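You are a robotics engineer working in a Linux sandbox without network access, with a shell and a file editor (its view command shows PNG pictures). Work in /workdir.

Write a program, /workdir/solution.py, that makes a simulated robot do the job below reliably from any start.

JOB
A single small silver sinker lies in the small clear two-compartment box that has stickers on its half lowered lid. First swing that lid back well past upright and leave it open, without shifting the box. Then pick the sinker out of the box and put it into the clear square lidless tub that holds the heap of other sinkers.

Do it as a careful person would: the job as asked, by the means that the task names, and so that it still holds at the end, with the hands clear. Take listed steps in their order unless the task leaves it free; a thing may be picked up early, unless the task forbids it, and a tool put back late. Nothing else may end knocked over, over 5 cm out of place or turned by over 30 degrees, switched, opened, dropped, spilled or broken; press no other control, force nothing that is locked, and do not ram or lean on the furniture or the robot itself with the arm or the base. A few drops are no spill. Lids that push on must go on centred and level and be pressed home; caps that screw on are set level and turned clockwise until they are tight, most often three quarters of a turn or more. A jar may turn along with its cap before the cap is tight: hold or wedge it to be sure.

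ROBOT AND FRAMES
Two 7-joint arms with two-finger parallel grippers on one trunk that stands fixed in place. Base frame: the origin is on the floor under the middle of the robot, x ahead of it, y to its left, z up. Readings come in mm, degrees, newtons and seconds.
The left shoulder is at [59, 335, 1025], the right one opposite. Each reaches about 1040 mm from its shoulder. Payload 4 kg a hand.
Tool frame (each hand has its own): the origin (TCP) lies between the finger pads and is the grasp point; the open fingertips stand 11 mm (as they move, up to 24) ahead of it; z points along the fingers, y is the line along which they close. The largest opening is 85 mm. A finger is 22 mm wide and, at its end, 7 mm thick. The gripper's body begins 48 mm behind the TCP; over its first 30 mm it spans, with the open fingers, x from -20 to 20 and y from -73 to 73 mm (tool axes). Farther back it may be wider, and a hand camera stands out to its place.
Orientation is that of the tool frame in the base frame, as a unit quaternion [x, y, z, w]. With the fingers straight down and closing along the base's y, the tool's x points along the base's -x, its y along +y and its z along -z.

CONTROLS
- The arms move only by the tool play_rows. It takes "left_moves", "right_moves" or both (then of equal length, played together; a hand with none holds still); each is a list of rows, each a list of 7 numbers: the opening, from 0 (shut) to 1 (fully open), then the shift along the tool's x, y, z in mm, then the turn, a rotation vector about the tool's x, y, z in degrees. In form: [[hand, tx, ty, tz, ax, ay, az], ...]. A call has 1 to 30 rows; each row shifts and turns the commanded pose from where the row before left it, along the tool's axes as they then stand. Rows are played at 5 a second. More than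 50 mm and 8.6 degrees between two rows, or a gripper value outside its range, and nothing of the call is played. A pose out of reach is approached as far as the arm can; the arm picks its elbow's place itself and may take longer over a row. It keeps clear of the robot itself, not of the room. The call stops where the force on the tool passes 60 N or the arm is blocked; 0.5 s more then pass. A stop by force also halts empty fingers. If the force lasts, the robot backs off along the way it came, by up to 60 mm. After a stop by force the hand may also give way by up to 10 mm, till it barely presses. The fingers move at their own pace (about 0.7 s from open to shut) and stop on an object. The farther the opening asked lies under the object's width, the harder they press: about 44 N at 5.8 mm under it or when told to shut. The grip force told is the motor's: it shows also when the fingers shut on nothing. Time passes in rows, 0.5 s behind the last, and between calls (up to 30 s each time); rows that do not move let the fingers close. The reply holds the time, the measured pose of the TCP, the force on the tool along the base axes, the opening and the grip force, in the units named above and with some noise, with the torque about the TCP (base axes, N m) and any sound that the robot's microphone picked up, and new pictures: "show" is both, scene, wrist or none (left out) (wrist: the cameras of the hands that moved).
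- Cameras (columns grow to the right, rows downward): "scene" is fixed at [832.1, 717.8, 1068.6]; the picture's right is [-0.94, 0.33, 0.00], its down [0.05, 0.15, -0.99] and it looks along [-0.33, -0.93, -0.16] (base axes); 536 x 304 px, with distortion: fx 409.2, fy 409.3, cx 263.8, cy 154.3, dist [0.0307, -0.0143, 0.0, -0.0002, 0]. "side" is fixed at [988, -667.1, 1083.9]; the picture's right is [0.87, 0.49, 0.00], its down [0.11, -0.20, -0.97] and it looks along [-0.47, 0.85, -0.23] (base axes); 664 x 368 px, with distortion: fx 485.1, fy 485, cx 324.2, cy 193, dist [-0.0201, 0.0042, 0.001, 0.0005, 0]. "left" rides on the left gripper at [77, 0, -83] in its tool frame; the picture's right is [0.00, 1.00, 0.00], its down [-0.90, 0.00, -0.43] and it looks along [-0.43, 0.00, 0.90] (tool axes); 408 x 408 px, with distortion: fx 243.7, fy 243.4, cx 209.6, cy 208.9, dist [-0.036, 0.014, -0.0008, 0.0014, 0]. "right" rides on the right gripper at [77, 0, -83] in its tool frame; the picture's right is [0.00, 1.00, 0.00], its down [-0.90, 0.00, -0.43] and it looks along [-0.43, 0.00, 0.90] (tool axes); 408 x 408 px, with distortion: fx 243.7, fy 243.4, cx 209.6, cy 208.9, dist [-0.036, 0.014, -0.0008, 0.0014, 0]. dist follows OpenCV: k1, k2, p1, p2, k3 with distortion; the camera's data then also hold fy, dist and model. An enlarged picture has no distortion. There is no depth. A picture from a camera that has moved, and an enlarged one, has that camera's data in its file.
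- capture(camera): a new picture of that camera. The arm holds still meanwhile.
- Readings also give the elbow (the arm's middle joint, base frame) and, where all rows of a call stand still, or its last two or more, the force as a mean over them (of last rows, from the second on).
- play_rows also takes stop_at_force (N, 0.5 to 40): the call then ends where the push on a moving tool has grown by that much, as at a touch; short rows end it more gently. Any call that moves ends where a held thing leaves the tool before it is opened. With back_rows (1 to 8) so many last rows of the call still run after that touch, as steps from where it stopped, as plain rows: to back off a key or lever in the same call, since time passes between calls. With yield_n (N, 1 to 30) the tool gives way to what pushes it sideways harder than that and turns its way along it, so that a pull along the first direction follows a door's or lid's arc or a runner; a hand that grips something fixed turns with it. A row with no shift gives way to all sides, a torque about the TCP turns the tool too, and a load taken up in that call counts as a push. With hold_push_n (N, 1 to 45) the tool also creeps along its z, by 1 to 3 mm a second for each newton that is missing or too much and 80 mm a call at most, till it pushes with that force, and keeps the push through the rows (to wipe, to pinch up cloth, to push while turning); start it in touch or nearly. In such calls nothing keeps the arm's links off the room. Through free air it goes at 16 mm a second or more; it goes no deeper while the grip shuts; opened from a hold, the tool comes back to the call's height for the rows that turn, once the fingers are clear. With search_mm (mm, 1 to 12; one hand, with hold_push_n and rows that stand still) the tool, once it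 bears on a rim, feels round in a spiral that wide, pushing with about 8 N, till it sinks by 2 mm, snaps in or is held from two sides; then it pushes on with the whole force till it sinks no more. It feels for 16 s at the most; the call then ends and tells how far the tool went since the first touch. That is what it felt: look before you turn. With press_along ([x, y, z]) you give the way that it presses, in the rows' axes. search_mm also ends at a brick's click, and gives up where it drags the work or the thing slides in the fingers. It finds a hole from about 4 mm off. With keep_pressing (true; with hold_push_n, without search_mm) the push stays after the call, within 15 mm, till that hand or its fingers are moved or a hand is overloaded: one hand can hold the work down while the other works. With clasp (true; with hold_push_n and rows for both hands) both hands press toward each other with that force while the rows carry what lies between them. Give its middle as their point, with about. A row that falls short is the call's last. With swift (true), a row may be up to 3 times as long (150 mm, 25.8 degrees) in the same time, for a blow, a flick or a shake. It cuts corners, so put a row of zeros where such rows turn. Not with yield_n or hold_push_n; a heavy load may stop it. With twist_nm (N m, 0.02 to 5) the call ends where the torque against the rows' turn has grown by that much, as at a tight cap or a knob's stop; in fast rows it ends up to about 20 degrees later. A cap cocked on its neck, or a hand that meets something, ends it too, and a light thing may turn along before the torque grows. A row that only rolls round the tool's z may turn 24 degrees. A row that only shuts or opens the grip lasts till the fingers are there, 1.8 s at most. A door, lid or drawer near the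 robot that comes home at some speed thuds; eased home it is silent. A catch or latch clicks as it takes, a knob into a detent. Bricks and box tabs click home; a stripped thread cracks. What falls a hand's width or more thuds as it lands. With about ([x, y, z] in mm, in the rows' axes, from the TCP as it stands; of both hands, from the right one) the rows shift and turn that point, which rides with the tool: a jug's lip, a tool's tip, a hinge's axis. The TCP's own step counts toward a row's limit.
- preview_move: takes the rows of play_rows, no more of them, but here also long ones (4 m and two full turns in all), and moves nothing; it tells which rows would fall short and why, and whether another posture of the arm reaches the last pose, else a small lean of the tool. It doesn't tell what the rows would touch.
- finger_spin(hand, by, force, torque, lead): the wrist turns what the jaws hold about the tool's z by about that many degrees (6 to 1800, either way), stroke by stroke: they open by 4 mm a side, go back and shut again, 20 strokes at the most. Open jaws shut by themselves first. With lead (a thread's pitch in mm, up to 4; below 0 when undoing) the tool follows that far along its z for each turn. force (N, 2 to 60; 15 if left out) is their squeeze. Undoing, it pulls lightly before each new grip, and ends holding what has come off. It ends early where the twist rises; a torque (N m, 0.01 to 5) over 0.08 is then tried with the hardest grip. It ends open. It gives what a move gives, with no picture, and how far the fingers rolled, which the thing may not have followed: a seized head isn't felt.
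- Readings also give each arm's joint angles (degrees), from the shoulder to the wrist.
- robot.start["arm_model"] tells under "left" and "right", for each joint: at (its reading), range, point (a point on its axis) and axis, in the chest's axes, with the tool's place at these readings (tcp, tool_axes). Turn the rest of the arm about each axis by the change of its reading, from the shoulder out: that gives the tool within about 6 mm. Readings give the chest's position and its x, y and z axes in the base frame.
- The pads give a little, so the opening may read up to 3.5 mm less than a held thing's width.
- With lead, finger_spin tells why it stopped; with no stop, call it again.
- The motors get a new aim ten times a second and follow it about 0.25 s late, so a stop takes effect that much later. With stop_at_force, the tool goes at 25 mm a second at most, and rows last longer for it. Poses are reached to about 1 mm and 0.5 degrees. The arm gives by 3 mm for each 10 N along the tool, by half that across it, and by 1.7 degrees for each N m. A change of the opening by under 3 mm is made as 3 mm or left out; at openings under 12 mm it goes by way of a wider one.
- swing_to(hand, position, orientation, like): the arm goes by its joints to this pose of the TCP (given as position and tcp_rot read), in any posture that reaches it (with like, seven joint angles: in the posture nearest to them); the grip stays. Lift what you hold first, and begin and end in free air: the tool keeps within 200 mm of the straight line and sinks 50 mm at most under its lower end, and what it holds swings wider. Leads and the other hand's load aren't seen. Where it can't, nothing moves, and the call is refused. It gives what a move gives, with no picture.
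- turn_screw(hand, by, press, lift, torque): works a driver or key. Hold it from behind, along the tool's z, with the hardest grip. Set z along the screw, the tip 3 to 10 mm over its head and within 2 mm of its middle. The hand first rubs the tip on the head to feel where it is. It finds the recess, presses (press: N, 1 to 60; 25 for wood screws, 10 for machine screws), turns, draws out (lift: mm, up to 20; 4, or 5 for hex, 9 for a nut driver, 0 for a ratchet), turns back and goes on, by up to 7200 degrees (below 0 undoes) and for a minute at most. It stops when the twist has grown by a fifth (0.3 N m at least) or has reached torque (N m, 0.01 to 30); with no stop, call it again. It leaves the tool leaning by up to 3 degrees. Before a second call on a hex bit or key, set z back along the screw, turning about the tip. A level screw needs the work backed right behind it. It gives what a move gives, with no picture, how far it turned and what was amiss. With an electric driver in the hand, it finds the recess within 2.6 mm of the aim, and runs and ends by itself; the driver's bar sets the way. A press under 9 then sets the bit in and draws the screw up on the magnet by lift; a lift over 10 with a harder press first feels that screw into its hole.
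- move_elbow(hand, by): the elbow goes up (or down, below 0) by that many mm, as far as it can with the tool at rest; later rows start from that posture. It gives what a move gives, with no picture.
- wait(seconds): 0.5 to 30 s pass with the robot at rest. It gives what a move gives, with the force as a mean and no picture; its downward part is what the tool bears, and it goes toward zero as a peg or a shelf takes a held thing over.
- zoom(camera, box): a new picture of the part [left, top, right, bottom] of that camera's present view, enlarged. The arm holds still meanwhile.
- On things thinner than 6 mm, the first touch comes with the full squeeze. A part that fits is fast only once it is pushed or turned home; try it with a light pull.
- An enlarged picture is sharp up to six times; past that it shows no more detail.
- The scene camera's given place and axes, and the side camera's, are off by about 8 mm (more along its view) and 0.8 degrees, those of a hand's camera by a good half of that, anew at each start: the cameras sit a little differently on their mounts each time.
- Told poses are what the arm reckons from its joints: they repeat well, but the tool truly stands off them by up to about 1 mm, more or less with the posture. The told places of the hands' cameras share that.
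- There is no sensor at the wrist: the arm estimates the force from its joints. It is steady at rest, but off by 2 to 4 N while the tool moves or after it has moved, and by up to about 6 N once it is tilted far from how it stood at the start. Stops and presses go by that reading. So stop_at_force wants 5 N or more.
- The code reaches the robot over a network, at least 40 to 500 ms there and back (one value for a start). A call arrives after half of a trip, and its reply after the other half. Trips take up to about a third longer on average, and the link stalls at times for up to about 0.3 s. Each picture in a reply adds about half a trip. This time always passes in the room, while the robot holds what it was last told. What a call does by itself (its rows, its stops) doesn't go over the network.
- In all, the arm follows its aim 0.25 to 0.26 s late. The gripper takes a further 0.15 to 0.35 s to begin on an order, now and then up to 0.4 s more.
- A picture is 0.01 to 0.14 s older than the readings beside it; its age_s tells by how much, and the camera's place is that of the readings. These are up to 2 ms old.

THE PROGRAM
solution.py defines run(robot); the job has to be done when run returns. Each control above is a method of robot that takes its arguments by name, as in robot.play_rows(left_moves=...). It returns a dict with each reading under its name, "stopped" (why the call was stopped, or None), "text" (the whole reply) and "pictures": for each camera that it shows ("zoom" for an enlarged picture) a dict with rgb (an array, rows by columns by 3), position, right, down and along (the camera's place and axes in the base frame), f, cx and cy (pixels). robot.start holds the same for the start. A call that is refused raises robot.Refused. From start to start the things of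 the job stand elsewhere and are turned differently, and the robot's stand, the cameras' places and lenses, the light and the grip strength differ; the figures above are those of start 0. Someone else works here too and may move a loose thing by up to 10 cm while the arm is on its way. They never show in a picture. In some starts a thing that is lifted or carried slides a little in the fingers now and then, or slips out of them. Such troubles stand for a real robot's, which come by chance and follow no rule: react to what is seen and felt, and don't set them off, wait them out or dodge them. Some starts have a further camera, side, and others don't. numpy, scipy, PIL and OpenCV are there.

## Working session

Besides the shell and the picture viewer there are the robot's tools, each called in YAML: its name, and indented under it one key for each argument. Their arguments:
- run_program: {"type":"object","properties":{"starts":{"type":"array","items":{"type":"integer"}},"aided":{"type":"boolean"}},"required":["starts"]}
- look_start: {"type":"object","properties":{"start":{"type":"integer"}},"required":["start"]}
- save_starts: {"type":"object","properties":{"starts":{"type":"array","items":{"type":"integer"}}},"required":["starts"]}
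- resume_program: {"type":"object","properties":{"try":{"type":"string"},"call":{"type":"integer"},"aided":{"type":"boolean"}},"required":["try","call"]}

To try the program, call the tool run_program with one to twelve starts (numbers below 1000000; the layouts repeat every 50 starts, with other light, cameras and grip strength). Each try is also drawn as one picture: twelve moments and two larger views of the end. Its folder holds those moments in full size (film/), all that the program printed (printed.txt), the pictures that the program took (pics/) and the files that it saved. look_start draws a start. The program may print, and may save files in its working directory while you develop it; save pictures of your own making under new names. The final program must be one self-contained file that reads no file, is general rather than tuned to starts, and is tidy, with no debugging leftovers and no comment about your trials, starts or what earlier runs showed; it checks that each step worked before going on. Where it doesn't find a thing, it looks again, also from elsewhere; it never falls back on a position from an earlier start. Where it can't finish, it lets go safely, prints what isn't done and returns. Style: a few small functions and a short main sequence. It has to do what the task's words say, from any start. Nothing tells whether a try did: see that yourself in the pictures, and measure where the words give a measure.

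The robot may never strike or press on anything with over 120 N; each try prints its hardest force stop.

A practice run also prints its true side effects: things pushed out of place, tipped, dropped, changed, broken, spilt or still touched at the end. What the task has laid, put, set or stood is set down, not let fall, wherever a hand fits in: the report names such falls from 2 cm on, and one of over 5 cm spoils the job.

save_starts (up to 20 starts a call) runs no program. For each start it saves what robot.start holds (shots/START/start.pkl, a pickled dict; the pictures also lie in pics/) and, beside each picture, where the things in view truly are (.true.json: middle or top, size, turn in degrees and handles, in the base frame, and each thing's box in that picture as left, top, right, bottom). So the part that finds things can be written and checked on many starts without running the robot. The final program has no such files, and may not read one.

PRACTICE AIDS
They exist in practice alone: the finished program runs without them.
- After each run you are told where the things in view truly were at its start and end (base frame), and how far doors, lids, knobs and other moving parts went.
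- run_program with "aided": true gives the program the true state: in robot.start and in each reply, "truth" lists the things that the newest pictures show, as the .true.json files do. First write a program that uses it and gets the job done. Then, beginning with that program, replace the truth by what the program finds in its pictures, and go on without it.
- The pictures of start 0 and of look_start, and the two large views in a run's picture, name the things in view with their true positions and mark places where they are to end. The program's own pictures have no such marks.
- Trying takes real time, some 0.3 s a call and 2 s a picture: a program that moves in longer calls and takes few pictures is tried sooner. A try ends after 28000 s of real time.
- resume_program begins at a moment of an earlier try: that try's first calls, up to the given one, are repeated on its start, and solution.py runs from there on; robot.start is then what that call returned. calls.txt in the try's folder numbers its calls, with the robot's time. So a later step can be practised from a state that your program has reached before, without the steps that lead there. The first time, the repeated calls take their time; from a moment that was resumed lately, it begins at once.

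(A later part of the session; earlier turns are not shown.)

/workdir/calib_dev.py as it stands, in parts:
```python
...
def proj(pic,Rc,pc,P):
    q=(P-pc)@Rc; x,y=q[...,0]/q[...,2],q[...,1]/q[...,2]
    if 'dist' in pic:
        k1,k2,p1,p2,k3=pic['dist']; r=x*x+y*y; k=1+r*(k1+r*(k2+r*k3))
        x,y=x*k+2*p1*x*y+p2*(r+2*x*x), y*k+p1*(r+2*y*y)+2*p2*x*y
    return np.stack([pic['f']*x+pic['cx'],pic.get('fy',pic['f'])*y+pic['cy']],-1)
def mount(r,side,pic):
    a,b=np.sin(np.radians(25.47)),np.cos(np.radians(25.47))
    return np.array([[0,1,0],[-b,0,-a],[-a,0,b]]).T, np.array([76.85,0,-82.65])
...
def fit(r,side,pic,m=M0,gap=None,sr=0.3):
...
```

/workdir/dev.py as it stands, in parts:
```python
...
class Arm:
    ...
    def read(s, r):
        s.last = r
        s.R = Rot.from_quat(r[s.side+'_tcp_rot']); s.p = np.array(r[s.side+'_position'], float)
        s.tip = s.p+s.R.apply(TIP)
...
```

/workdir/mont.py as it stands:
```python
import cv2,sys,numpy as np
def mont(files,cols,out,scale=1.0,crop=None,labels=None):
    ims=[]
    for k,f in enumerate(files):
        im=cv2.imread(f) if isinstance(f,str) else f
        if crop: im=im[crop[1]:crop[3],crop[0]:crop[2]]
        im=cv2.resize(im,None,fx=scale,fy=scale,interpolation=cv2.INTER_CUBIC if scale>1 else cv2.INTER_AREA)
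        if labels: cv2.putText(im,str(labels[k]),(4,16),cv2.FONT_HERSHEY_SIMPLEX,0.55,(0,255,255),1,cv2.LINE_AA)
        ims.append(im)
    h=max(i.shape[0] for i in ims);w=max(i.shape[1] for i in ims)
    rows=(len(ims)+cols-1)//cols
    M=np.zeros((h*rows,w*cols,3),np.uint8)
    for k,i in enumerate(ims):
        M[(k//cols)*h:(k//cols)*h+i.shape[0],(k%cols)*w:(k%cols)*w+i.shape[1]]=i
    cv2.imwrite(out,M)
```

run_program:
  starts: [1]
  aided: true

```text
start 1: the program ran to its end; ended at 136 s after 101 calls; force stops 0; side effects: none; picture: runs/006_start1/film.png
truly, at the start (base frame, mm): labelled sorting box lid middle [717.0, 120.0, 826.0], turned to 44.9 degrees (shut 0.0, open 182.0); spare sinker middle [700.0, 87.0, 767.0], turned -90.0 degrees; sinker tub middle [679.0, -234.0, 778.0], turned 12.0 degrees; sinker middle [631.0, -220.0, 767.0], turned -100.0 degrees; sinker middle [640.0, -207.0, 767.0], turned -116.0 degrees; sinker middle [652.0, -193.0, 767.0], turned 51.0 degrees; sinker middle [635.0, -239.0, 767.0], turned -112.0 degrees; sinker middle [649.0, -215.0, 767.0], turned -93.0 degrees; sinker middle [644.0, -229.0, 767.0], turned -28.0 degrees; sinker middle [663.0, -193.0, 767.0], turned 82.0 degrees; sinker middle [645.0, -243.0, 767.0], turned -159.0 degrees; sinker middle [663.0, -211.0, 767.0], turned 24.0 degrees; sinker middle [648.0, -252.0, 767.0], turned -166.0 degrees; sinker middle [658.0, -239.0, 767.0], turned -47.0 degrees; sinker middle [665.0, -228.0, 767.0], turned -87.0 degrees; sinker middle [675.0, -189.0, 767.0], turned 0.0 degrees
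truly, at the end (base frame, mm): labelled sorting box lid middle [771.0, 147.0, 800.0], turned to 160.9 degrees (shut 0.0, open 182.0); spare sinker middle [681.0, 112.0, 767.0], turned -91.0 degrees; sinker tub middle [679.0, -234.0, 778.0], turned 12.0 degrees; labelled sorting box middle [680.0, 146.0, 775.0], turned -89.0 degrees; sinker middle [675.0, -189.0, 767.0], turned 0.0 degrees; sinker middle [663.0, -193.0, 767.0], turned 82.0 degrees; sinker middle [652.0, -193.0, 767.0], turned 51.0 degrees; sinker middle [675.0, -201.0, 767.0], turned 162.0 degrees; sinker middle [689.0, -205.0, 767.0], turned -136.0 degrees; mobile phone middle [836.0, -106.0, 764.0], turned -84.0 degrees; sinker middle [663.0, -211.0, 767.0], turned 24.0 degrees; sinker middle [640.0, -207.0, 767.0], turned -116.0 degrees; sinker middle [695.0, -212.0, 767.0], turned -156.0 degrees; sinker middle [672.0, -215.0, 767.0], turned -151.0 degrees; sinker middle [649.0, -215.0, 767.0], turned -93.0 degrees; sinker middle [700.0, -221.0, 767.0], turned 177.0 degrees
truly, parts that move: labelled sorting box lid turns from 0 (shut) to 182 (open) degrees: 44.9 at the start, 44.9 to 160.9 on the way, 160.9 at the end
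.0, 775.0], -90.0) (' sinker', [700.0, 88.0, 767.0], -90.0) ('ker tub', [679.0, -234.0, 778.0], 12.0)
    lid100 ('box lid', [759.0, 120.0, 835.0], 100.0) ('ing box', [700.0, 120.0, 775.0], -90.0) (' sinker', [700.0, 88.0, 767.0], -90.0) ('ker tub', [679.0, -234.0, 778.0], 12.0)
    lid160 ('box lid', [791.0, 120.0, 800.0], 160.6) ('ing box', [700.0, 120.0, 775.0], -90.0) (' sinker', [700.0, 88.0, 767.0], -90.0) ('ker tub', [679.0, -234.0, 778.0], 12.0)
    open ('box lid', [791.0, 120.0, 800.0], 160.7) ('ing box', [699.0, 120.0, 775.0], -90.0) (' sinker', [700.0, 88.0, 767.0], -90.0) ('ker tub', [679.0, -234.0, 778.0], 12.0)
    letgo ('box lid', [790.0, 119.0, 800.0], 160.7) ('ing box', [699.0, 120.0, 775.0], -90.0) (' sinker', [699.0, 87.0, 767.0], -90.0) ('ker tub', [679.0, -234.0, 778.0], 12.0)
h 1 dir [1. 0. 0.] box moved [10. -1.  0.] [0.07, 1.0, 0.0] outer wall/divider middle from tip 25.1 gap 20.0
h 1 dir [-1.  0.  0.] box moved [-14.   3.   0.] [0.0, 1.0, 0.0] outer wall/divider middle from tip 28.1 gap 20.0
h 1 dir [0. 1. 0.] box moved [-1.  7.  0.] [0.01, 1.0, 0.0] outer wall/divider middle from tip 13.6 gap 20.0
h 1 dir [ 0. -1.  0.] box moved [ 0. -2.  0.] [-0.01, 1.0, 0.0] outer wall/divider middle from tip 10.1 gap 20.0
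h 10 dir [1. 0. 0.] box moved [9. 0. 0.] [0.07, 1.0, 0.0] outer wall/divider middle from tip 24.9 gap 20.0
h 10 dir [-1.  0.  0.] box moved [-14.   4.   0.] [-0.01, 1.0, 0.0] outer wall/divider middle from tip 28.8 gap 20.0
h 10 dir [0. 1. 0.] box moved [0. 8. 0.] [0.0, 1.0, 0.0] outer wall/divider middle from tip 13.9 gap 20.0
h 10 dir [ 0. -1.  0.] box moved [-1. -2.  0.] [-0.01, 1.0, 0.0] outer wall/divider middle from tip 10.4 gap 20.0
h 19 dir [1. 0. 0.] box moved [9. 0. 0.] [0.06, 1.0, 0.0] outer wall/divider middle from tip 24.3 gap 20.0
h 19 dir [-1.  0.  0.] box moved [-13.   4.   0.] [0.0, 1.0, 0.0] outer wall/divider middle from tip 27.2 gap 20.0
h 19 dir [0. 1. 0.] box moved [-1.  7.  0.] [0.01, 1.0, 0.0] outer wall/divider middle from tip 13.8 gap 20.0
h 19 dir [ 0. -1.  0.] box moved [ 0. -2.  0.] [-0.01, 1.0, 0.0] outer wall/divider middle from tip 10.2 gap 20.0
    side ('box lid', [771.0, 147.0, 800.0], 160.9) ('ing box', [680.0, 146.0, 775.0], -89.0) (' sinker', [681.0, 112.0, 767.0], -91.0) ('ker tub', [679.0, -234.0, 778.0], 12.0)
    side ('box lid', [771.0, 147.0, 800.0], 160.9) ('ing box', [680.0, 146.0, 775.0], -89.0) (' sinker', [681.0, 112.0, 767.0], -91.0) ('ker tub', [679.0, -234.0, 778.0], 12.0)
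```

```bash
cd /workdir; cat > geo.py <<'E'
from calib_dev import *
from mont import mont
m=dict(ax=-11.,ay=0,bz=0,cx=11.,cy=1.4,dy=6.4,ez=37.55)
Rn,pn=mount(0,0,0)
def world(pic,c):
    Rt=np.stack([pic['right'],pic['down'],pic['along']],1)@Rn.T; pt=pic['position']-Rt@pn
    return Rt@c[0],pt+Rt@c[1]
ims=[];lab=[]
for d in('runs/005_start34','runs/005_start3'):
    cal={}
    for tag,side,r in pickle.load(open(d+'/out.pkl','rb')):
        pic=list(r['pictures'].values())[0]; T={t['name']:t for t in r['truth']}
        if tag=='survey': o=fit(r,side,pic,m,gap=85.); cal[side]=o[4][0]; print(o[0],o[2])
        if tag in('prehold','box','open','above') or (tag=='survey' and side=='right'):
            R,p=world(pic,cal[side]); c=np.array(T['labelled sorting box lid']['pivot'])-[47,0,0]; yaw=0
            if tag=='survey': c=np.array(T['sinker tub']['centre'])+[0,0,19]; yaw=T['sinker tub']['yaw']
            a=np.arange(-80,80.01,.5); X,Y=np.meshgrid(-a,-a,indexing='ij'); P=c+Rot.from_euler('z',yaw,degrees=True).apply(np.stack([X,Y,0*X],-1).reshape(-1,3)).reshape(*X.shape,3)
            uv=proj(pic,R,p,P).astype(np.float32); im=cv2.remap(pic['rgb'][:,:,::-1],uv[...,0],uv[...,1],cv2.INTER_CUBIC); g=im.mean(2)
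            def pk(prof,lo,hi):
                k=(-a>=lo)&(-a<=hi); pr=prof[k]; w=np.maximum(pr-(pr.max()*.7+pr.min()*.3),0); return round(float((w*-a[k]).sum()/w.sum()),1)
            px=g[:,(np.abs(a)>15)&(np.abs(a)<45)].mean(1); py=g[(a>15)&(a<33)].mean(0)
            print(tag,side,c,'x',*( [pk(px,-66,-54),pk(px,54,66)] if tag=='survey' else [pk(px,-50,-38),pk(px,38,47)]),'y',pk(py,-68,-57),pk(py,-6,6),pk(py,57,68))
            ims.append(im);lab.append(tag)
mont(ims,5,'v/a.png',1,labels=lab)
E
python3 geo.py
```

```text
[ 4.57  0.19 -3.13 -0.17  0.21 -0.19] [ 0.07  0.05  0.16  0.1  -0.08]
[-1.92  3.37 -8.4   0.23  0.07 -0.09] [ 0.11 -0.    0.26  0.23 -0.04]
survey right [ 771. -287.  797.] x -59.9 59.9 y -64.7 -1.7 60.6
prehold right [799. 120. 790.] x -42.3 42.1 y -62.1 -2.2 62.6
box left [799. 120. 790.] x -42.9 46.5 y -61.4 -0.7 63.1
open left [800. 120. 790.] x -43.1 45.0 y -60.9 -0.3 63.5
above right [798. 119. 790.] x -41.8 46.3 y -61.1 -1.2 63.4
[-1.8  -2.06  2.38 -0.18  0.61  0.1 ] [ 0.17  0.05  0.36  0.16 -0.09]
[-4.2  -1.26  3.47  0.15 -0.   -0.05] [ 0.16  0.04  0.37  0.17 -0.11]
survey right [ 821. -143.  797.] x -61.5 60.6 y -60.6 5.6 60.0
prehold right [799.  20. 790.] x -44.0 43.8 y -61.4 -1.4 63.9
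box left [799.  20. 790.] x -44.0 46.1 y -61.3 -1.0 62.7
open left [799.  20. 790.] x -43.5 45.3 y -61.6 -1.1 62.6
above right [798.  19. 790.] x -43.2 45.1 y -60.6 -0.4 64.3
```

View /workdir/v/a.png

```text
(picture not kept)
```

```bash
cd /workdir; cat > part1.py <<'E'
"""Swing the sorting box's lid open, then move its one sinker into the tub of sinkers.

Lengths are in mm and angles in degrees. Everything is found with the hand cameras.
"""
from collections import namedtuple

import cv2
import numpy as np
from scipy.ndimage import map_coordinates, maximum_filter
from scipy.optimize import minimize
from scipy.spatial.transform import Rotation

SHOULDER = np.array([59.0, 335.0, 1025.0])  # the left one
ARM = 724.0          # from shoulder to wrist, the elbow still a little bent
HAND = 333.5         # from wrist to fingertips
TIP = 24.0           # from the TCP to the shut fingertips
HALF_PAD = 11.0      # half a finger's width
FINGER = 13.5        # a finger's thickness, with its back
FULL_GAP = 85.0

TABLE = 760.0        # a usual table's height: where the search begins, measured from there on
FLOOR = 3.0          # thickness of the box's and the tub's bottom
BOX = np.array([44.0, 62.0, 30.0])  # half sizes of the rim, and its height
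TUB = np.array([61.0, 61.0, 37.0])
DIVIDER = -1.5       # across the box; the box's x runs from its clasp to its hinge
HINGE = np.array([47.0, 0.0, BOX[2]])
LID = 91.0           # from the hinge to the lid's free edge
SINKER = np.array([7.0, 3.5])  # half its length and its radius
UP = np.array([0.0, 0.0, 1.0])


class Failed(Exception):
    """A step that could not be done."""


class Pose(namedtuple("Pose", "x y z yaw lid", defaults=[0.0])):
    """A thing's place: the middle of its foot, its turn and, for the box, the lid's angle."""

    def at(self, points=(0.0, 0.0, 0.0)):
        """Points of the thing's own frame, in the base frame."""
        c, s = cos_sin(self.yaw)
        return np.asarray(points, float) @ np.array([[c, s, 0], [-s, c, 0], [0, 0, 1]]) + self[:3]

    def covers(self, point, half):
        """Whether a point lies over the rectangle with these half sizes."""
        c, s = cos_sin(self.yaw)
        return bool(np.all(np.abs(np.array([[c, s], [-s, c]]) @ (point - self.at())[:2]) < half))


def cos_sin(angle):
    return np.cos(np.radians(angle)), np.sin(np.radians(angle))


def unit(vectors):
    return vectors / np.linalg.norm(vectors, axis=-1, keepdims=True)


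def polish(score, start, steps):
    """Climb to the nearest peak of score; steps gives each variable's scale."""
    simplex = np.vstack([np.zeros(len(start)), np.eye(len(start))])
    best = minimize(lambda d: -score(start + d * steps), simplex[0], method="Nelder-Mead",
                    options={"initial_simplex": simplex, "xatol": 0.02, "fatol": 1e-4})
    return start + best.x * steps


# ---------------------------------------------------------------- pictures

class View:
    """A picture, as log brightness, with the axes and the place of its camera."""

    def __init__(self, picture, axes, place):
        self.picture, self.axes, self.place = picture, axes, place
        self.image = np.log(picture["rgb"].mean(2, dtype=np.float32) + 10)

    def pixels(self, points):
        seen = (points - self.place) @ self.axes
        x, y = (seen[..., i] / np.maximum(seen[..., 2], 1.0) for i in (0, 1))
        k1, k2, p1, p2, _ = self.picture.get("dist", np.zeros(5))
        r = np.minimum(x * x + y * y, 4.0)
        k = 1 + r * (k1 + r * k2)
        x, y = x * k + 2 * p1 * x * y + p2 * (r + 2 * x * x), y * k + 2 * p2 * x * y + p1 * (r + 2 * y * y)
        f = self.picture["f"]
        return f * x + self.picture["cx"], self.picture.get("fy", f) * y + self.picture["cy"]

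    def pixel_size(self, point):
        return np.linalg.norm(point - self.place) / self.picture["f"]

    def blurred(self, mm, point):
        """The picture smoothed over that many mm at that point."""
        return cv2.GaussianBlur(self.image, (0, 0), max(0.6, mm / self.pixel_size(point)))

    def sample(self, image, points):
        """The image's values at these points, NaN outside the picture."""
        u, v = self.pixels(points)
        return map_coordinates(image, [v, u], order=1, cval=np.nan)

    def plan(self, middle, half, mm):
        """The level square round middle as seen from above: its points and its image."""
        steps = np.arange(-half, half + mm / 2, mm)
        points = middle + np.stack(np.meshgrid(steps, steps, [0.0], indexing="ij"), -1)[:, :, 0]
        return points, self.sample(self.blurred(0.4 * mm, middle), points)


def pad_edges(gap):
    """Points on the finger pads' sharp edges in the tool frame, and ways to their bright sides."""
    y = gap / 2
    end = TIP + 0.2 - 57.15 + np.sqrt(57.15 ** 2 - (y - 5) ** 2)  # the fingers swing on links
    edges = [((-11, y, end - 34), (-11, y, end - 7), (-1, 0, 0)),
             ((-6, y, end), (6, y, end), (0, 0, 1)),
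             ((11, y + 1.4, end - 34), (11, y + 1.4, end - 7), (0, 1, 0)),
             ((11, y + 6.4, end - 34), (11, y + 6.4, end - 14), (0, -1, 0)),
             ((11, y + 2.8, end - 37.6), (11, y + 5.2, end - 37.6), (0, 0, 1))]
    return np.concatenate([np.linspace([a, n], [b, n], 10) * [1, side, 1]
                           for a, b, n in edges for side in (1, -1)]).transpose(1, 0, 2)


def true_mount(view, gap):
    """Where the camera really sits, from its own fingers in a view given in the tool frame."""
    points, bright = pad_edges(gap)
    image = view.blurred(0.3, points.mean(0))

    def sharpness(shift, width):
        edge = points - np.asarray(shift)[..., None, :]
        step = view.sample(image, edge + width * bright) - view.sample(image, edge - width * bright)
        return np.tanh(np.nan_to_num(step) / 0.6).mean(-1)

    shifts = np.mgrid[-15:15.1:1.5, -15:15.1:1.5, -18:18.1:1.5].reshape(3, -1).T
    shift = polish(lambda s: sharpness(s, 0.7), shifts[sharpness(shifts, 1.5).argmax()], 0.7)
    return view.place + shift, sharpness(shift, 0.7)


# ---------------------------------------------------------------- the box and the tub

def rectangle(half_x, half_y, z, corner=7.0):
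    """The four sides of a level rectangle, without its rounded corners."""
    x, y = half_x - corner, half_y - corner
    return [[(s * half_x, -y, z), (s * half_x, y, z)] for s in (-1, 1)] + \
           [[(-x, s * half_y, z), (x, s * half_y, z)] for s in (-1, 1)]


def on_lid(angle, radius, y, lift=0.0):
    """A point of the lid in the box's frame; lift is toward the lid's outside."""
    c, s = cos_sin(angle)
    return HINGE + [lift * s - radius * c, y, lift * c + radius * s]


def lid_lines(angle):
    return [[on_lid(angle, LID, -55, 2), on_lid(angle, LID, 55, 2)]] + \
           [[on_lid(angle, 25, y, 2), on_lid(angle, LID - 7, y, 2)] for y in (-BOX[1], BOX[1])]


def box_lines(back):
    """The front rim, and the side rims and the divider as far back as the lid leaves them free."""
    return rectangle(*BOX)[:1] + [[(-37, y, BOX[2]), (back, y, BOX[2])] for y in (-BOX[1], DIVIDER, BOX[1])]


Model = namedtuple("Model", "name rims turn lid_angles")
HALF_SHUT_BOX = Model("box with the half lowered lid", box_lines(10), 360, range(24, 72, 3))
OPEN_BOX = Model("opened box", box_lines(37), 360, range(24, 185, 3))
SINKER_TUB = Model("tub of sinkers", rectangle(*TUB), 90, ())


def line_contrast(view, image, lines):
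    """For points along each line, how much brighter they are than both of its sides."""
    points = np.linspace(lines[:, 0], lines[:, 1], 16, axis=1)
    across = unit(np.cross((lines[:, 1] - lines[:, 0])[:, None], points - view.place))
    across *= max(3.0, 2.5 * view.pixel_size(points.mean((0, 1))))
    middle, a, b = view.sample(image, np.stack([points, points + across, points - across]))
    return np.tanh((middle - 0.75 * np.maximum(a, b) - 0.25 * np.minimum(a, b)) / 0.25)


def all_there(contrast):
    """A score that is high only if each of the lines shows."""
    return np.exp(np.log(np.maximum(contrast, 0) + 0.05).mean(0))


def rim_guesses(view, model, table, count=6, mm=2.0):
    """The likeliest poses of a model's rims, sought at all places and turns in the view."""
    rims = np.array(model.rims, float)
    distance = (table - view.place[2]) / view.axes[2, 2]
    middle = view.place + distance * (view.axes[:, 2] - 0.3 * view.axes[:, 1])
    points, plan = view.plan(np.r_[middle[:2], table + rims[0, 0, 2]], mm * round(distance / mm), mm)
    size, guesses = plan.shape, []
    for yaw in range(0, model.turn, 3):
        turn = cv2.getRotationMatrix2D(((size[0] - 1) / 2,) * 2, -yaw, 1)
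        turned = cv2.warpAffine(plan, turn, size, borderValue=np.nan)
        ridges = [np.tanh(np.nan_to_num(turned - np.maximum(np.roll(turned, 2, i), np.roll(turned, -2, i))) / 0.2)
                  for i in (0, 1)]
        strips = []
        for a, b in rims[:, :, :2] / mm:
            length = np.abs(b - a).astype(int) + 1
            strip = cv2.blur(ridges[length.argmin()], tuple(length[::-1].tolist()))
            strips.append(np.roll(maximum_filter(strip, 2), -np.rint((a + b) / 2).astype(int), (0, 1)))
        score = all_there(np.array(strips))
        peak = np.array(np.unravel_index(score.argmax(), size))
        spot = Pose(*middle[:2], table, yaw).at(np.r_[(peak - (size[0] - 1) / 2) * mm, 0])
        guesses.append((score.max(), Pose(*spot, yaw)))
    kept = []
    for _, pose in sorted(guesses, reverse=True):
        if all(np.hypot(pose.x - k.x, pose.y - k.y) > 12 or 15 < abs(pose.yaw - k.yaw) < model.turn - 15 for k in kept):
            kept.append(pose)
    return kept[:count]


def fit_model(view, model, guess):
    """Refine a guess; gives how well the rims and the lid show there, and the pose."""
    image = view.blurred(0.7, guess.at())

    def shown(pose, lines):
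        return np.nan_to_num(line_contrast(view, image, pose.at(lines))).mean(1)

    def rim_score(v):
        return shown(Pose(*v), model.rims).mean() - ((v[2] - guess.z) / 40) ** 2

    pose = Pose(*polish(rim_score, np.array(guess[:4]), 1.5))
    rims = all_there(shown(pose, model.rims))
    if not model.lid_angles:
        return rims, heap_score(view, pose), pose
    lid, angle = max((shown(pose, lid_lines(a)).mean(), a) for a in model.lid_angles)
    return rims, lid, pose._replace(lid=angle)


def heap_score(view, tub):
    """How much the tub's floor glitters with small things."""
    _, plan = view.plan(tub.at([0, 0, FLOOR + SINKER[1]]), 24, 1.0)
    return float(np.nan_to_num(np.median(np.abs(plan - cv2.blur(plan, (9, 9)))) / 0.15))
E
cat > t_find.py <<'E'
import sys,pickle,time,json,glob
from part1 import *
np.set_printoptions(suppress=True,precision=1,linewidth=200)
a,b=np.sin(np.radians(25.47)),np.cos(np.radians(25.47))
Rn,pn=np.array([[0,1,0],[-b,0,-a],[-a,0,b]]).T, np.array([76.85,0,-82.65])
def world(pic,pc):
    Rt=np.stack([pic['right'],pic['down'],pic['along']],1)@Rn.T; pt=pic['position']-Rt@pn
    return View(pic,Rt@Rn,pt+Rt@pc)
for d in('runs/005_start34','runs/005_start3'):
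    cal={}
    for tag,side,r in pickle.load(open(d+'/out.pkl','rb')):
        pic=list(r['pictures'].values())[0]; T={t['name']:t for t in r['truth']}
        if tag=='survey': cal[side],s=true_mount(View(pic,Rn,pn),85); print(side,cal[side]-pn,s)
        for m in {'survey':[HALF_SHUT_BOX,SINKER_TUB],'prehold':[HALF_SHUT_BOX],'box':[HALF_SHUT_BOX],'open':[OPEN_BOX],'above':[OPEN_BOX]}.get(tag,[]):
            v=world(pic,cal[side]); t=time.time(); G=rim_guesses(v,m,TABLE); t1=time.time()
            F=sorted([fit_model(v,m,g) for g in G],key=lambda f:-f[0])
            tr=T.get('sinker tub',{}) if m is SINKER_TUB else T.get('labelled sorting box lid',{})
            print(tag,side,m.name[:6],tr.get('pivot',tr.get('centre')),tr.get('now',tr.get('yaw')),'%.1fs %.1fs'%(t1-t,time.time()-t1),*['| %.2f %.2f %s'%(f[0],f[1],np.array(f[2])) for f in F[:3]])
E
python3 t_find.py
```

```text
left [ 4.7  0.8 -2.8] 0.75669885
survey left box wi [846.0, 120.0, 790.0] 44.9 1.3s 0.1s | 0.94 0.20 [796.7 121.8 760.4   0.1  45. ] | 0.77 0.42 [775.9 120.3 758.6 180.1  60. ] | 0.71 0.19 [790.  120.3 758.5 179.5  63. ]
survey left tub of [771.0, -287.0, 778.0] 72.0 0.3s 0.1s | 0.38 0.05 [810.9 121.9 758.3  -0.1   0. ] | 0.19 0.02 [932.4 -85.9 762.    6.    0. ] | 0.18 0.21 [842.2 120.7 759.   87.2   0. ]
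right [-2.   3.1 -8. ] 0.69547874
survey right box wi [846.0, 120.0, 790.0] 44.9 1.2s 0.1s | 0.49 -0.05 [ 758.6 -284.3  758.6  341.9   54. ] | 0.38 0.07 [ 767.7 -304.8  765.8   71.5   24. ] | 0.36 0.16 [802.3 117.7 758.4  -0.4  48. ]
survey right tub of [771.0, -287.0, 778.0] 72.0 0.3s 0.1s | 0.67 0.15 [ 771.  -288.2  761.3   71.7    0. ] | 0.20 0.10 [756.1  83.4 761.2   0.2   0. ] | 0.17 0.06 [ 817.6 -120.6  759.5    3.6    0. ]
prehold right box wi [846.0, 120.0, 790.0] 44.9 0.5s 0.1s | 0.80 -0.02 [801.  119.2 760.2  -0.1  57. ] | 0.51 0.05 [786.2 119.1 760.6   1.4  66. ] | 0.49 0.01 [755.6 162.4 757.5  89.6  39. ]
box left box wi [846.0, 120.0, 790.0] 44.9 0.8s 0.2s | 0.80 0.18 [798.7 122.  760.6  -0.2  24. ] | 0.44 -0.10 [780.9 120.8 760.1 180.   60. ] | 0.44 0.04 [816.9 164.2 760.8  89.5  30. ]
open left opened [847.0, 120.0, 790.0] 158.7 0.7s 0.2s | 0.90 0.40 [800.3 122.  759.6   0.2 162. ] | 0.37 0.08 [786.8 121.  759.9 180.1  45. ] | 0.34 0.13 [803.8 121.  759.5 180.  108. ]
above right opened [845.0, 119.0, 790.0] 158.7 0.5s 0.2s | 0.83 0.37 [800.2 119.3 760.2  -0.1 162. ] | 0.41 0.09 [844.9 118.9 759.1 358.7 165. ] | 0.38 0.03 [815.6 225.5 759.5  89.6 177. ]
left [-1.3 -2.   3.2] 0.7219281
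survey left box wi [846.0, 20.0, 790.0] 44.9 1.2s 0.2s | 0.84 0.16 [795.7  23.  758.2   0.3  51. ] | 0.65 0.14 [772.2  22.1 758.6 180.3  60. ] | 0.61 -0.13 [788.   22.  758.  179.3  63. ]
survey left tub of [821.0, -143.0, 778.0] -169.0 0.3s 0.2s | 0.34 0.08 [808.8  24.5 756.8  -0.9   0. ] | 0.30 0.19 [ 815.1 -138.5  757.3   10.5    0. ] | 0.18 0.25 [838.   23.4 757.6  86.7   0. ]
right [-4.3 -1.4  3.7] 0.6925066
survey right box wi [846.0, 20.0, 790.0] 44.9 1.2s 0.1s | 0.77 0.34 [799.7  19.1 761.5  -0.2  45. ] | 0.38 -0.01 [778.9 -44.3 760.4 180.2  63. ] | 0.36 0.05 [ 822.4 -123.3  761.5  280.5   63. ]
survey right tub of [821.0, -143.0, 778.0] -169.0 0.3s 0.1s | 0.65 0.16 [ 818.7 -143.3  763.6   10.7    0. ] | 0.32 0.09 [813.3  16.9 760.6   0.8   0. ] | 0.18 0.03 [ 939.8 -211.6  758.6    5.7    0. ]
prehold right box wi [846.0, 20.0, 790.0] 44.9 0.5s 0.1s | 0.83 0.19 [799.   19.8 761.6   0.2  57. ] | 0.45 0.09 [753.9  61.9 762.3  89.5  39. ] | 0.43 0.04 [770.9  78.7 764.6 179.8  48. ]
box left box wi [846.0, 20.0, 790.0] 44.9 0.7s 0.1s | 0.75 0.05 [797.1  21.9 758.6  -0.5  54. ] | 0.56 0.06 [813.7  21.8 758.4 359.9  42. ] | 0.34 -0.14 [779.8  21.  758.9 180.5  63. ]
open left opened [846.0, 20.0, 790.0] 160.7 0.6s 0.2s | 0.86 0.37 [797.9  21.7 758.8   0.4 108. ] | 0.49 0.38 [774.9  21.4 758.6   0.5 165. ] | 0.38 0.02 [ 837.2 -140.7  759.8  191.    90. ]
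above right opened [845.0, 19.0, 790.0] 160.7 0.4s 0.2s | 0.92 0.34 [799.1  19.8 761.1  -0.1 156. ] | 0.34 0.04 [788.1 -43.6 755.9 179.7  84. ] | 0.33 0.01 [763.3  39.5 758.  269.8 135. ]
```

```bash
cd /workdir; python3 - <<'E'
s=open('part1.py').read()
a=s.index("def lid_lines(angle):"); b=s.index("def box_lines(back):")
s=s[:a]+'''def tray_panels(half_x, half_y, height):
    """A clear tray as panels with their opacities: its bottom, its walls and its rim."""
    ring = np.array([(-1, -1, 0), (-1, 1, 0), (1, 1, 0), (1, -1, 0)])
    foot = ring * [half_x, half_y, 0]
    outer, inner = (ring * [half_x + d, half_y + d, 0] + height * UP for d in (1.2, -1.2))
    return [(foot, 0.15)] + [([a[i - 1], a[i], b[i], b[i - 1]], opacity) for i in range(4)
                             for a, b, opacity in ((foot, outer, 0.15), (inner, outer, 0.5))]


def box_panels(angle):
    """The box with its divider, and its lid, skirt and clasp at that angle."""
    x, y, z = BOX
    lid = [(3, -y), (3, y), (LID, y), (LID, -y)]
    return tray_panels(*BOX) + [
        ([(-x, DIVIDER, 0), (x, DIVIDER, 0), (x, DIVIDER, z), (-x, DIVIDER, z)], 0.15),
        ([(-x, DIVIDER - 1, z), (x, DIVIDER - 1, z), (x, DIVIDER + 1, z), (-x, DIVIDER + 1, z)], 0.5),
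        ([on_lid(angle, *corner, 6) for corner in lid], 0.4),
        ([on_lid(angle, LID + 1, *corner) for corner in ((-11, -7), (11, -7), (11, 2), (-11, 2))], 0.9),
    ] + [([on_lid(angle, *lid[j], lift) for j, lift in ((i - 1, 0), (i, 0), (i, 6), (i - 1, 6))], 0.45)
         for i in range(4)]


'''+s[b:]
a=s.index("def fit_model("); b=s.index("def heap_score(")
s=s[:a]+'''def fit_rims(view, model, guess):
    """Refine a guess on the rims; gives how well they show, and the pose."""
    image = view.blurred(0.7, guess.at())

    def shown(v):
        return np.nan_to_num(line_contrast(view, image, Pose(*v).at(model.rims))).mean(1)

    best = polish(lambda v: shown(v).mean() - ((v[2] - guess.z) / 40) ** 2, np.array(guess[:4]), 1.5)
    return all_there(shown(best)), Pose(*best)


def likeness(view, pose, drawings, half=170, mm=2.0):
    """For each list of panels, how well its drawing correlates with the view."""
    middle = pose.at(BOX[2] * UP)
    _, plan = view.plan(middle, half, mm)
    seen, table = np.isfinite(plan), np.nanpercentile(plan, 35)
    plan = np.fmax(plan, table)  # dark things, such as fingers, count as bare table

    def detail(image):
        return cv2.GaussianBlur(image, (0, 0), 0.8) - cv2.GaussianBlur(image, (0, 0), 4)

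    scores, plan = [], detail(plan)
    for panels in drawings:
        clear = np.ones_like(plan)
        for corners, opacity in panels:
            rays = pose.at(corners) - view.place
            spots = view.place + rays * (middle[2] - view.place[2]) / np.minimum(rays[:, 2:], -10)
            cover = np.zeros(plan.shape, np.uint8)
            cv2.fillConvexPoly(cover, np.int32(((spots - middle)[:, 1::-1] + half) / mm * 16 + 0.5), 255, cv2.LINE_8, 4)
            clear *= 1 - cover * np.float32(opacity / 255)
        near = seen & (cv2.blur(clear, (7, 7)) < 0.999)
        a, b = detail(1 - clear)[near], plan[near]
        scores.append(float(a @ b / (np.linalg.norm(a) * np.linalg.norm(b) + 1e-9)))
    return scores


def fit_model(view, model, guess):
    rims, pose = fit_rims(view, model, guess)
    if not model.lid_angles:
        return rims, likeness(view, pose, [tray_panels(*TUB)])[0], pose, heap_score(view, pose)
    sc = likeness(view, pose, map(box_panels, model.lid_angles))
    like, angle = max(zip(sc, model.lid_angles))
    return rims, like, pose._replace(lid=angle), max([s for s, a in zip(sc, model.lid_angles) if abs(a - angle) > 12])


'''+s[b:]
open('part1.py','w').write(s)
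s=open('t_find.py').read().replace("'| %.2f %.2f %s'%(f[0],f[1],np.array(f[2]))","'| %.2f %.2f %s %.2f'%(f[0],f[1],np.array(f[2]),f[3])").replace("key=lambda f:-f[0]","key=lambda f:-f[1]")
open('t_find.py','w').write(s)
E
python3 t_find.py
```

```text
left [ 4.7  0.8 -2.8] 0.75669885
survey left box wi [846.0, 120.0, 790.0] 44.9 1.3s 0.2s | 0.94 0.73 [796.7 121.8 760.4   0.1  45. ] 0.47 | 0.71 0.35 [790.  120.3 758.5 179.5  69. ] 0.30 | 0.37 0.28 [754.9 138.7 762.3 270.   69. ] 0.22
survey left tub of [771.0, -287.0, 778.0] 72.0 0.3s 0.1s | 0.38 0.40 [810.9 121.9 758.3  -0.1   0. ] 0.05 | 0.18 0.21 [842.2 120.7 759.   87.2   0. ] 0.21 | 0.19 0.09 [932.4 -85.9 762.    6.    0. ] 0.02
right [-2.   3.1 -8. ] 0.69547874
survey right box wi [846.0, 120.0, 790.0] 44.9 1.3s 0.2s | 0.36 0.65 [802.3 117.7 758.4  -0.4  45. ] 0.48 | 0.49 0.56 [ 758.6 -284.3  758.6  341.9   66. ] 0.38 | 0.38 0.39 [ 767.7 -304.8  765.8   71.5   27. ] 0.37
survey right tub of [771.0, -287.0, 778.0] 72.0 0.3s 0.2s | 0.67 0.72 [ 771.  -288.2  761.3   71.7    0. ] 0.15 | 0.17 0.38 [ 817.6 -120.6  759.5    3.6    0. ] 0.06 | 0.20 0.22 [756.1  83.4 761.2   0.2   0. ] 0.10
prehold right box wi [846.0, 120.0, 790.0] 44.9 0.5s 0.2s | 0.80 0.70 [801.  119.2 760.2  -0.1  45. ] 0.47 | 0.51 0.35 [786.2 119.1 760.6   1.4  54. ] 0.22 | 0.37 0.26 [771.6 119.7 760.8 180.1  42. ] 0.25
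box left box wi [846.0, 120.0, 790.0] 44.9 0.7s 0.2s | 0.80 0.70 [798.7 122.  760.6  -0.2  45. ] 0.52 | 0.41 0.34 [821.6 121.8 759.2   0.6  33. ] 0.22 | 0.37 0.29 [815.6 139.5 766.5 269.4  51. ] 0.28
open left opened [847.0, 120.0, 790.0] 158.7 0.7s 0.4s | 0.90 0.76 [800.3 122.  759.6   0.2 162. ] 0.63 | 0.34 0.58 [803.8 121.  759.5 180.   96. ] 0.56 | 0.37 0.42 [786.8 121.  759.9 180.1 156. ] 0.40
above right opened [845.0, 119.0, 790.0] 158.7 0.4s 0.4s | 0.83 0.69 [800.2 119.3 760.2  -0.1 162. ] 0.52 | 0.30 0.41 [818.5 138.4 759.6 270.1 102. ] 0.25 | 0.31 0.36 [780.2 179.8 759.1 180.1 171. ] 0.31
left [-1.3 -2.   3.2] 0.7219281
survey left box wi [846.0, 20.0, 790.0] 44.9 1.2s 0.3s | 0.84 0.68 [795.7  23.  758.2   0.3  45. ] 0.50 | 0.47 0.35 [824.2  22.4 757.6 358.6  30. ] 0.25 | 0.33 0.32 [749.8  42.  764.4 270.3  69. ] 0.31
survey left tub of [821.0, -143.0, 778.0] -169.0 0.3s 0.2s | 0.30 0.56 [ 815.1 -138.5  757.3   10.5    0. ] 0.19 | 0.34 0.39 [808.8  24.5 756.8  -0.9   0. ] 0.08 | 0.14 0.23 [737.7  24.6 757.3   1.9   0. ] 0.06
right [-4.3 -1.4  3.7] 0.6925066
survey right box wi [846.0, 20.0, 790.0] 44.9 1.2s 0.2s | 0.77 0.75 [799.7  19.1 761.5  -0.2  45. ] 0.47 | 0.36 0.40 [ 822.4 -123.3  761.5  280.5   24. ] 0.38 | 0.34 0.21 [816.8   1.  764.6  91.1  63. ] 0.18
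survey right tub of [821.0, -143.0, 778.0] -169.0 0.3s 0.1s | 0.65 0.71 [ 818.7 -143.3  763.6   10.7    0. ] 0.16 | 0.32 0.36 [813.3  16.9 760.6   0.8   0. ] 0.09 | 0.14 0.22 [ 299.2 -404.7  760.4   61.     0. ] 0.00
prehold right box wi [846.0, 20.0, 790.0] 44.9 0.4s 0.2s | 0.83 0.68 [799.   19.8 761.6   0.2  45. ] 0.46 | 0.43 0.28 [770.9  78.7 764.6 179.8  51. ] 0.27 | 0.37 0.27 [765.2  20.8 761.1 180.6  39. ] 0.25
box left box wi [846.0, 20.0, 790.0] 44.9 0.7s 0.2s | 0.75 0.71 [797.1  21.9 758.6  -0.5  45. ] 0.53 | 0.56 0.32 [813.7  21.8 758.4 359.9  36. ] 0.16 | 0.34 0.26 [779.8  21.  758.9 180.5  63. ] 0.18
open left opened [846.0, 20.0, 790.0] 160.7 0.7s 0.5s | 0.86 0.79 [797.9  21.7 758.8   0.4 165. ] 0.65 | 0.38 0.48 [ 837.2 -140.7  759.8  191.   114. ] 0.47 | 0.49 0.45 [774.9  21.4 758.6   0.5 165. ] 0.36
above right opened [845.0, 19.0, 790.0] 160.7 0.4s 0.4s | 0.92 0.68 [799.1  19.8 761.1  -0.1 165. ] 0.57 | 0.28 0.35 [816.3  62.2 759.1  90.1  90. ] 0.34 | 0.24 0.26 [780.2  20.9 760.8 178.9 183. ] 0.25
```

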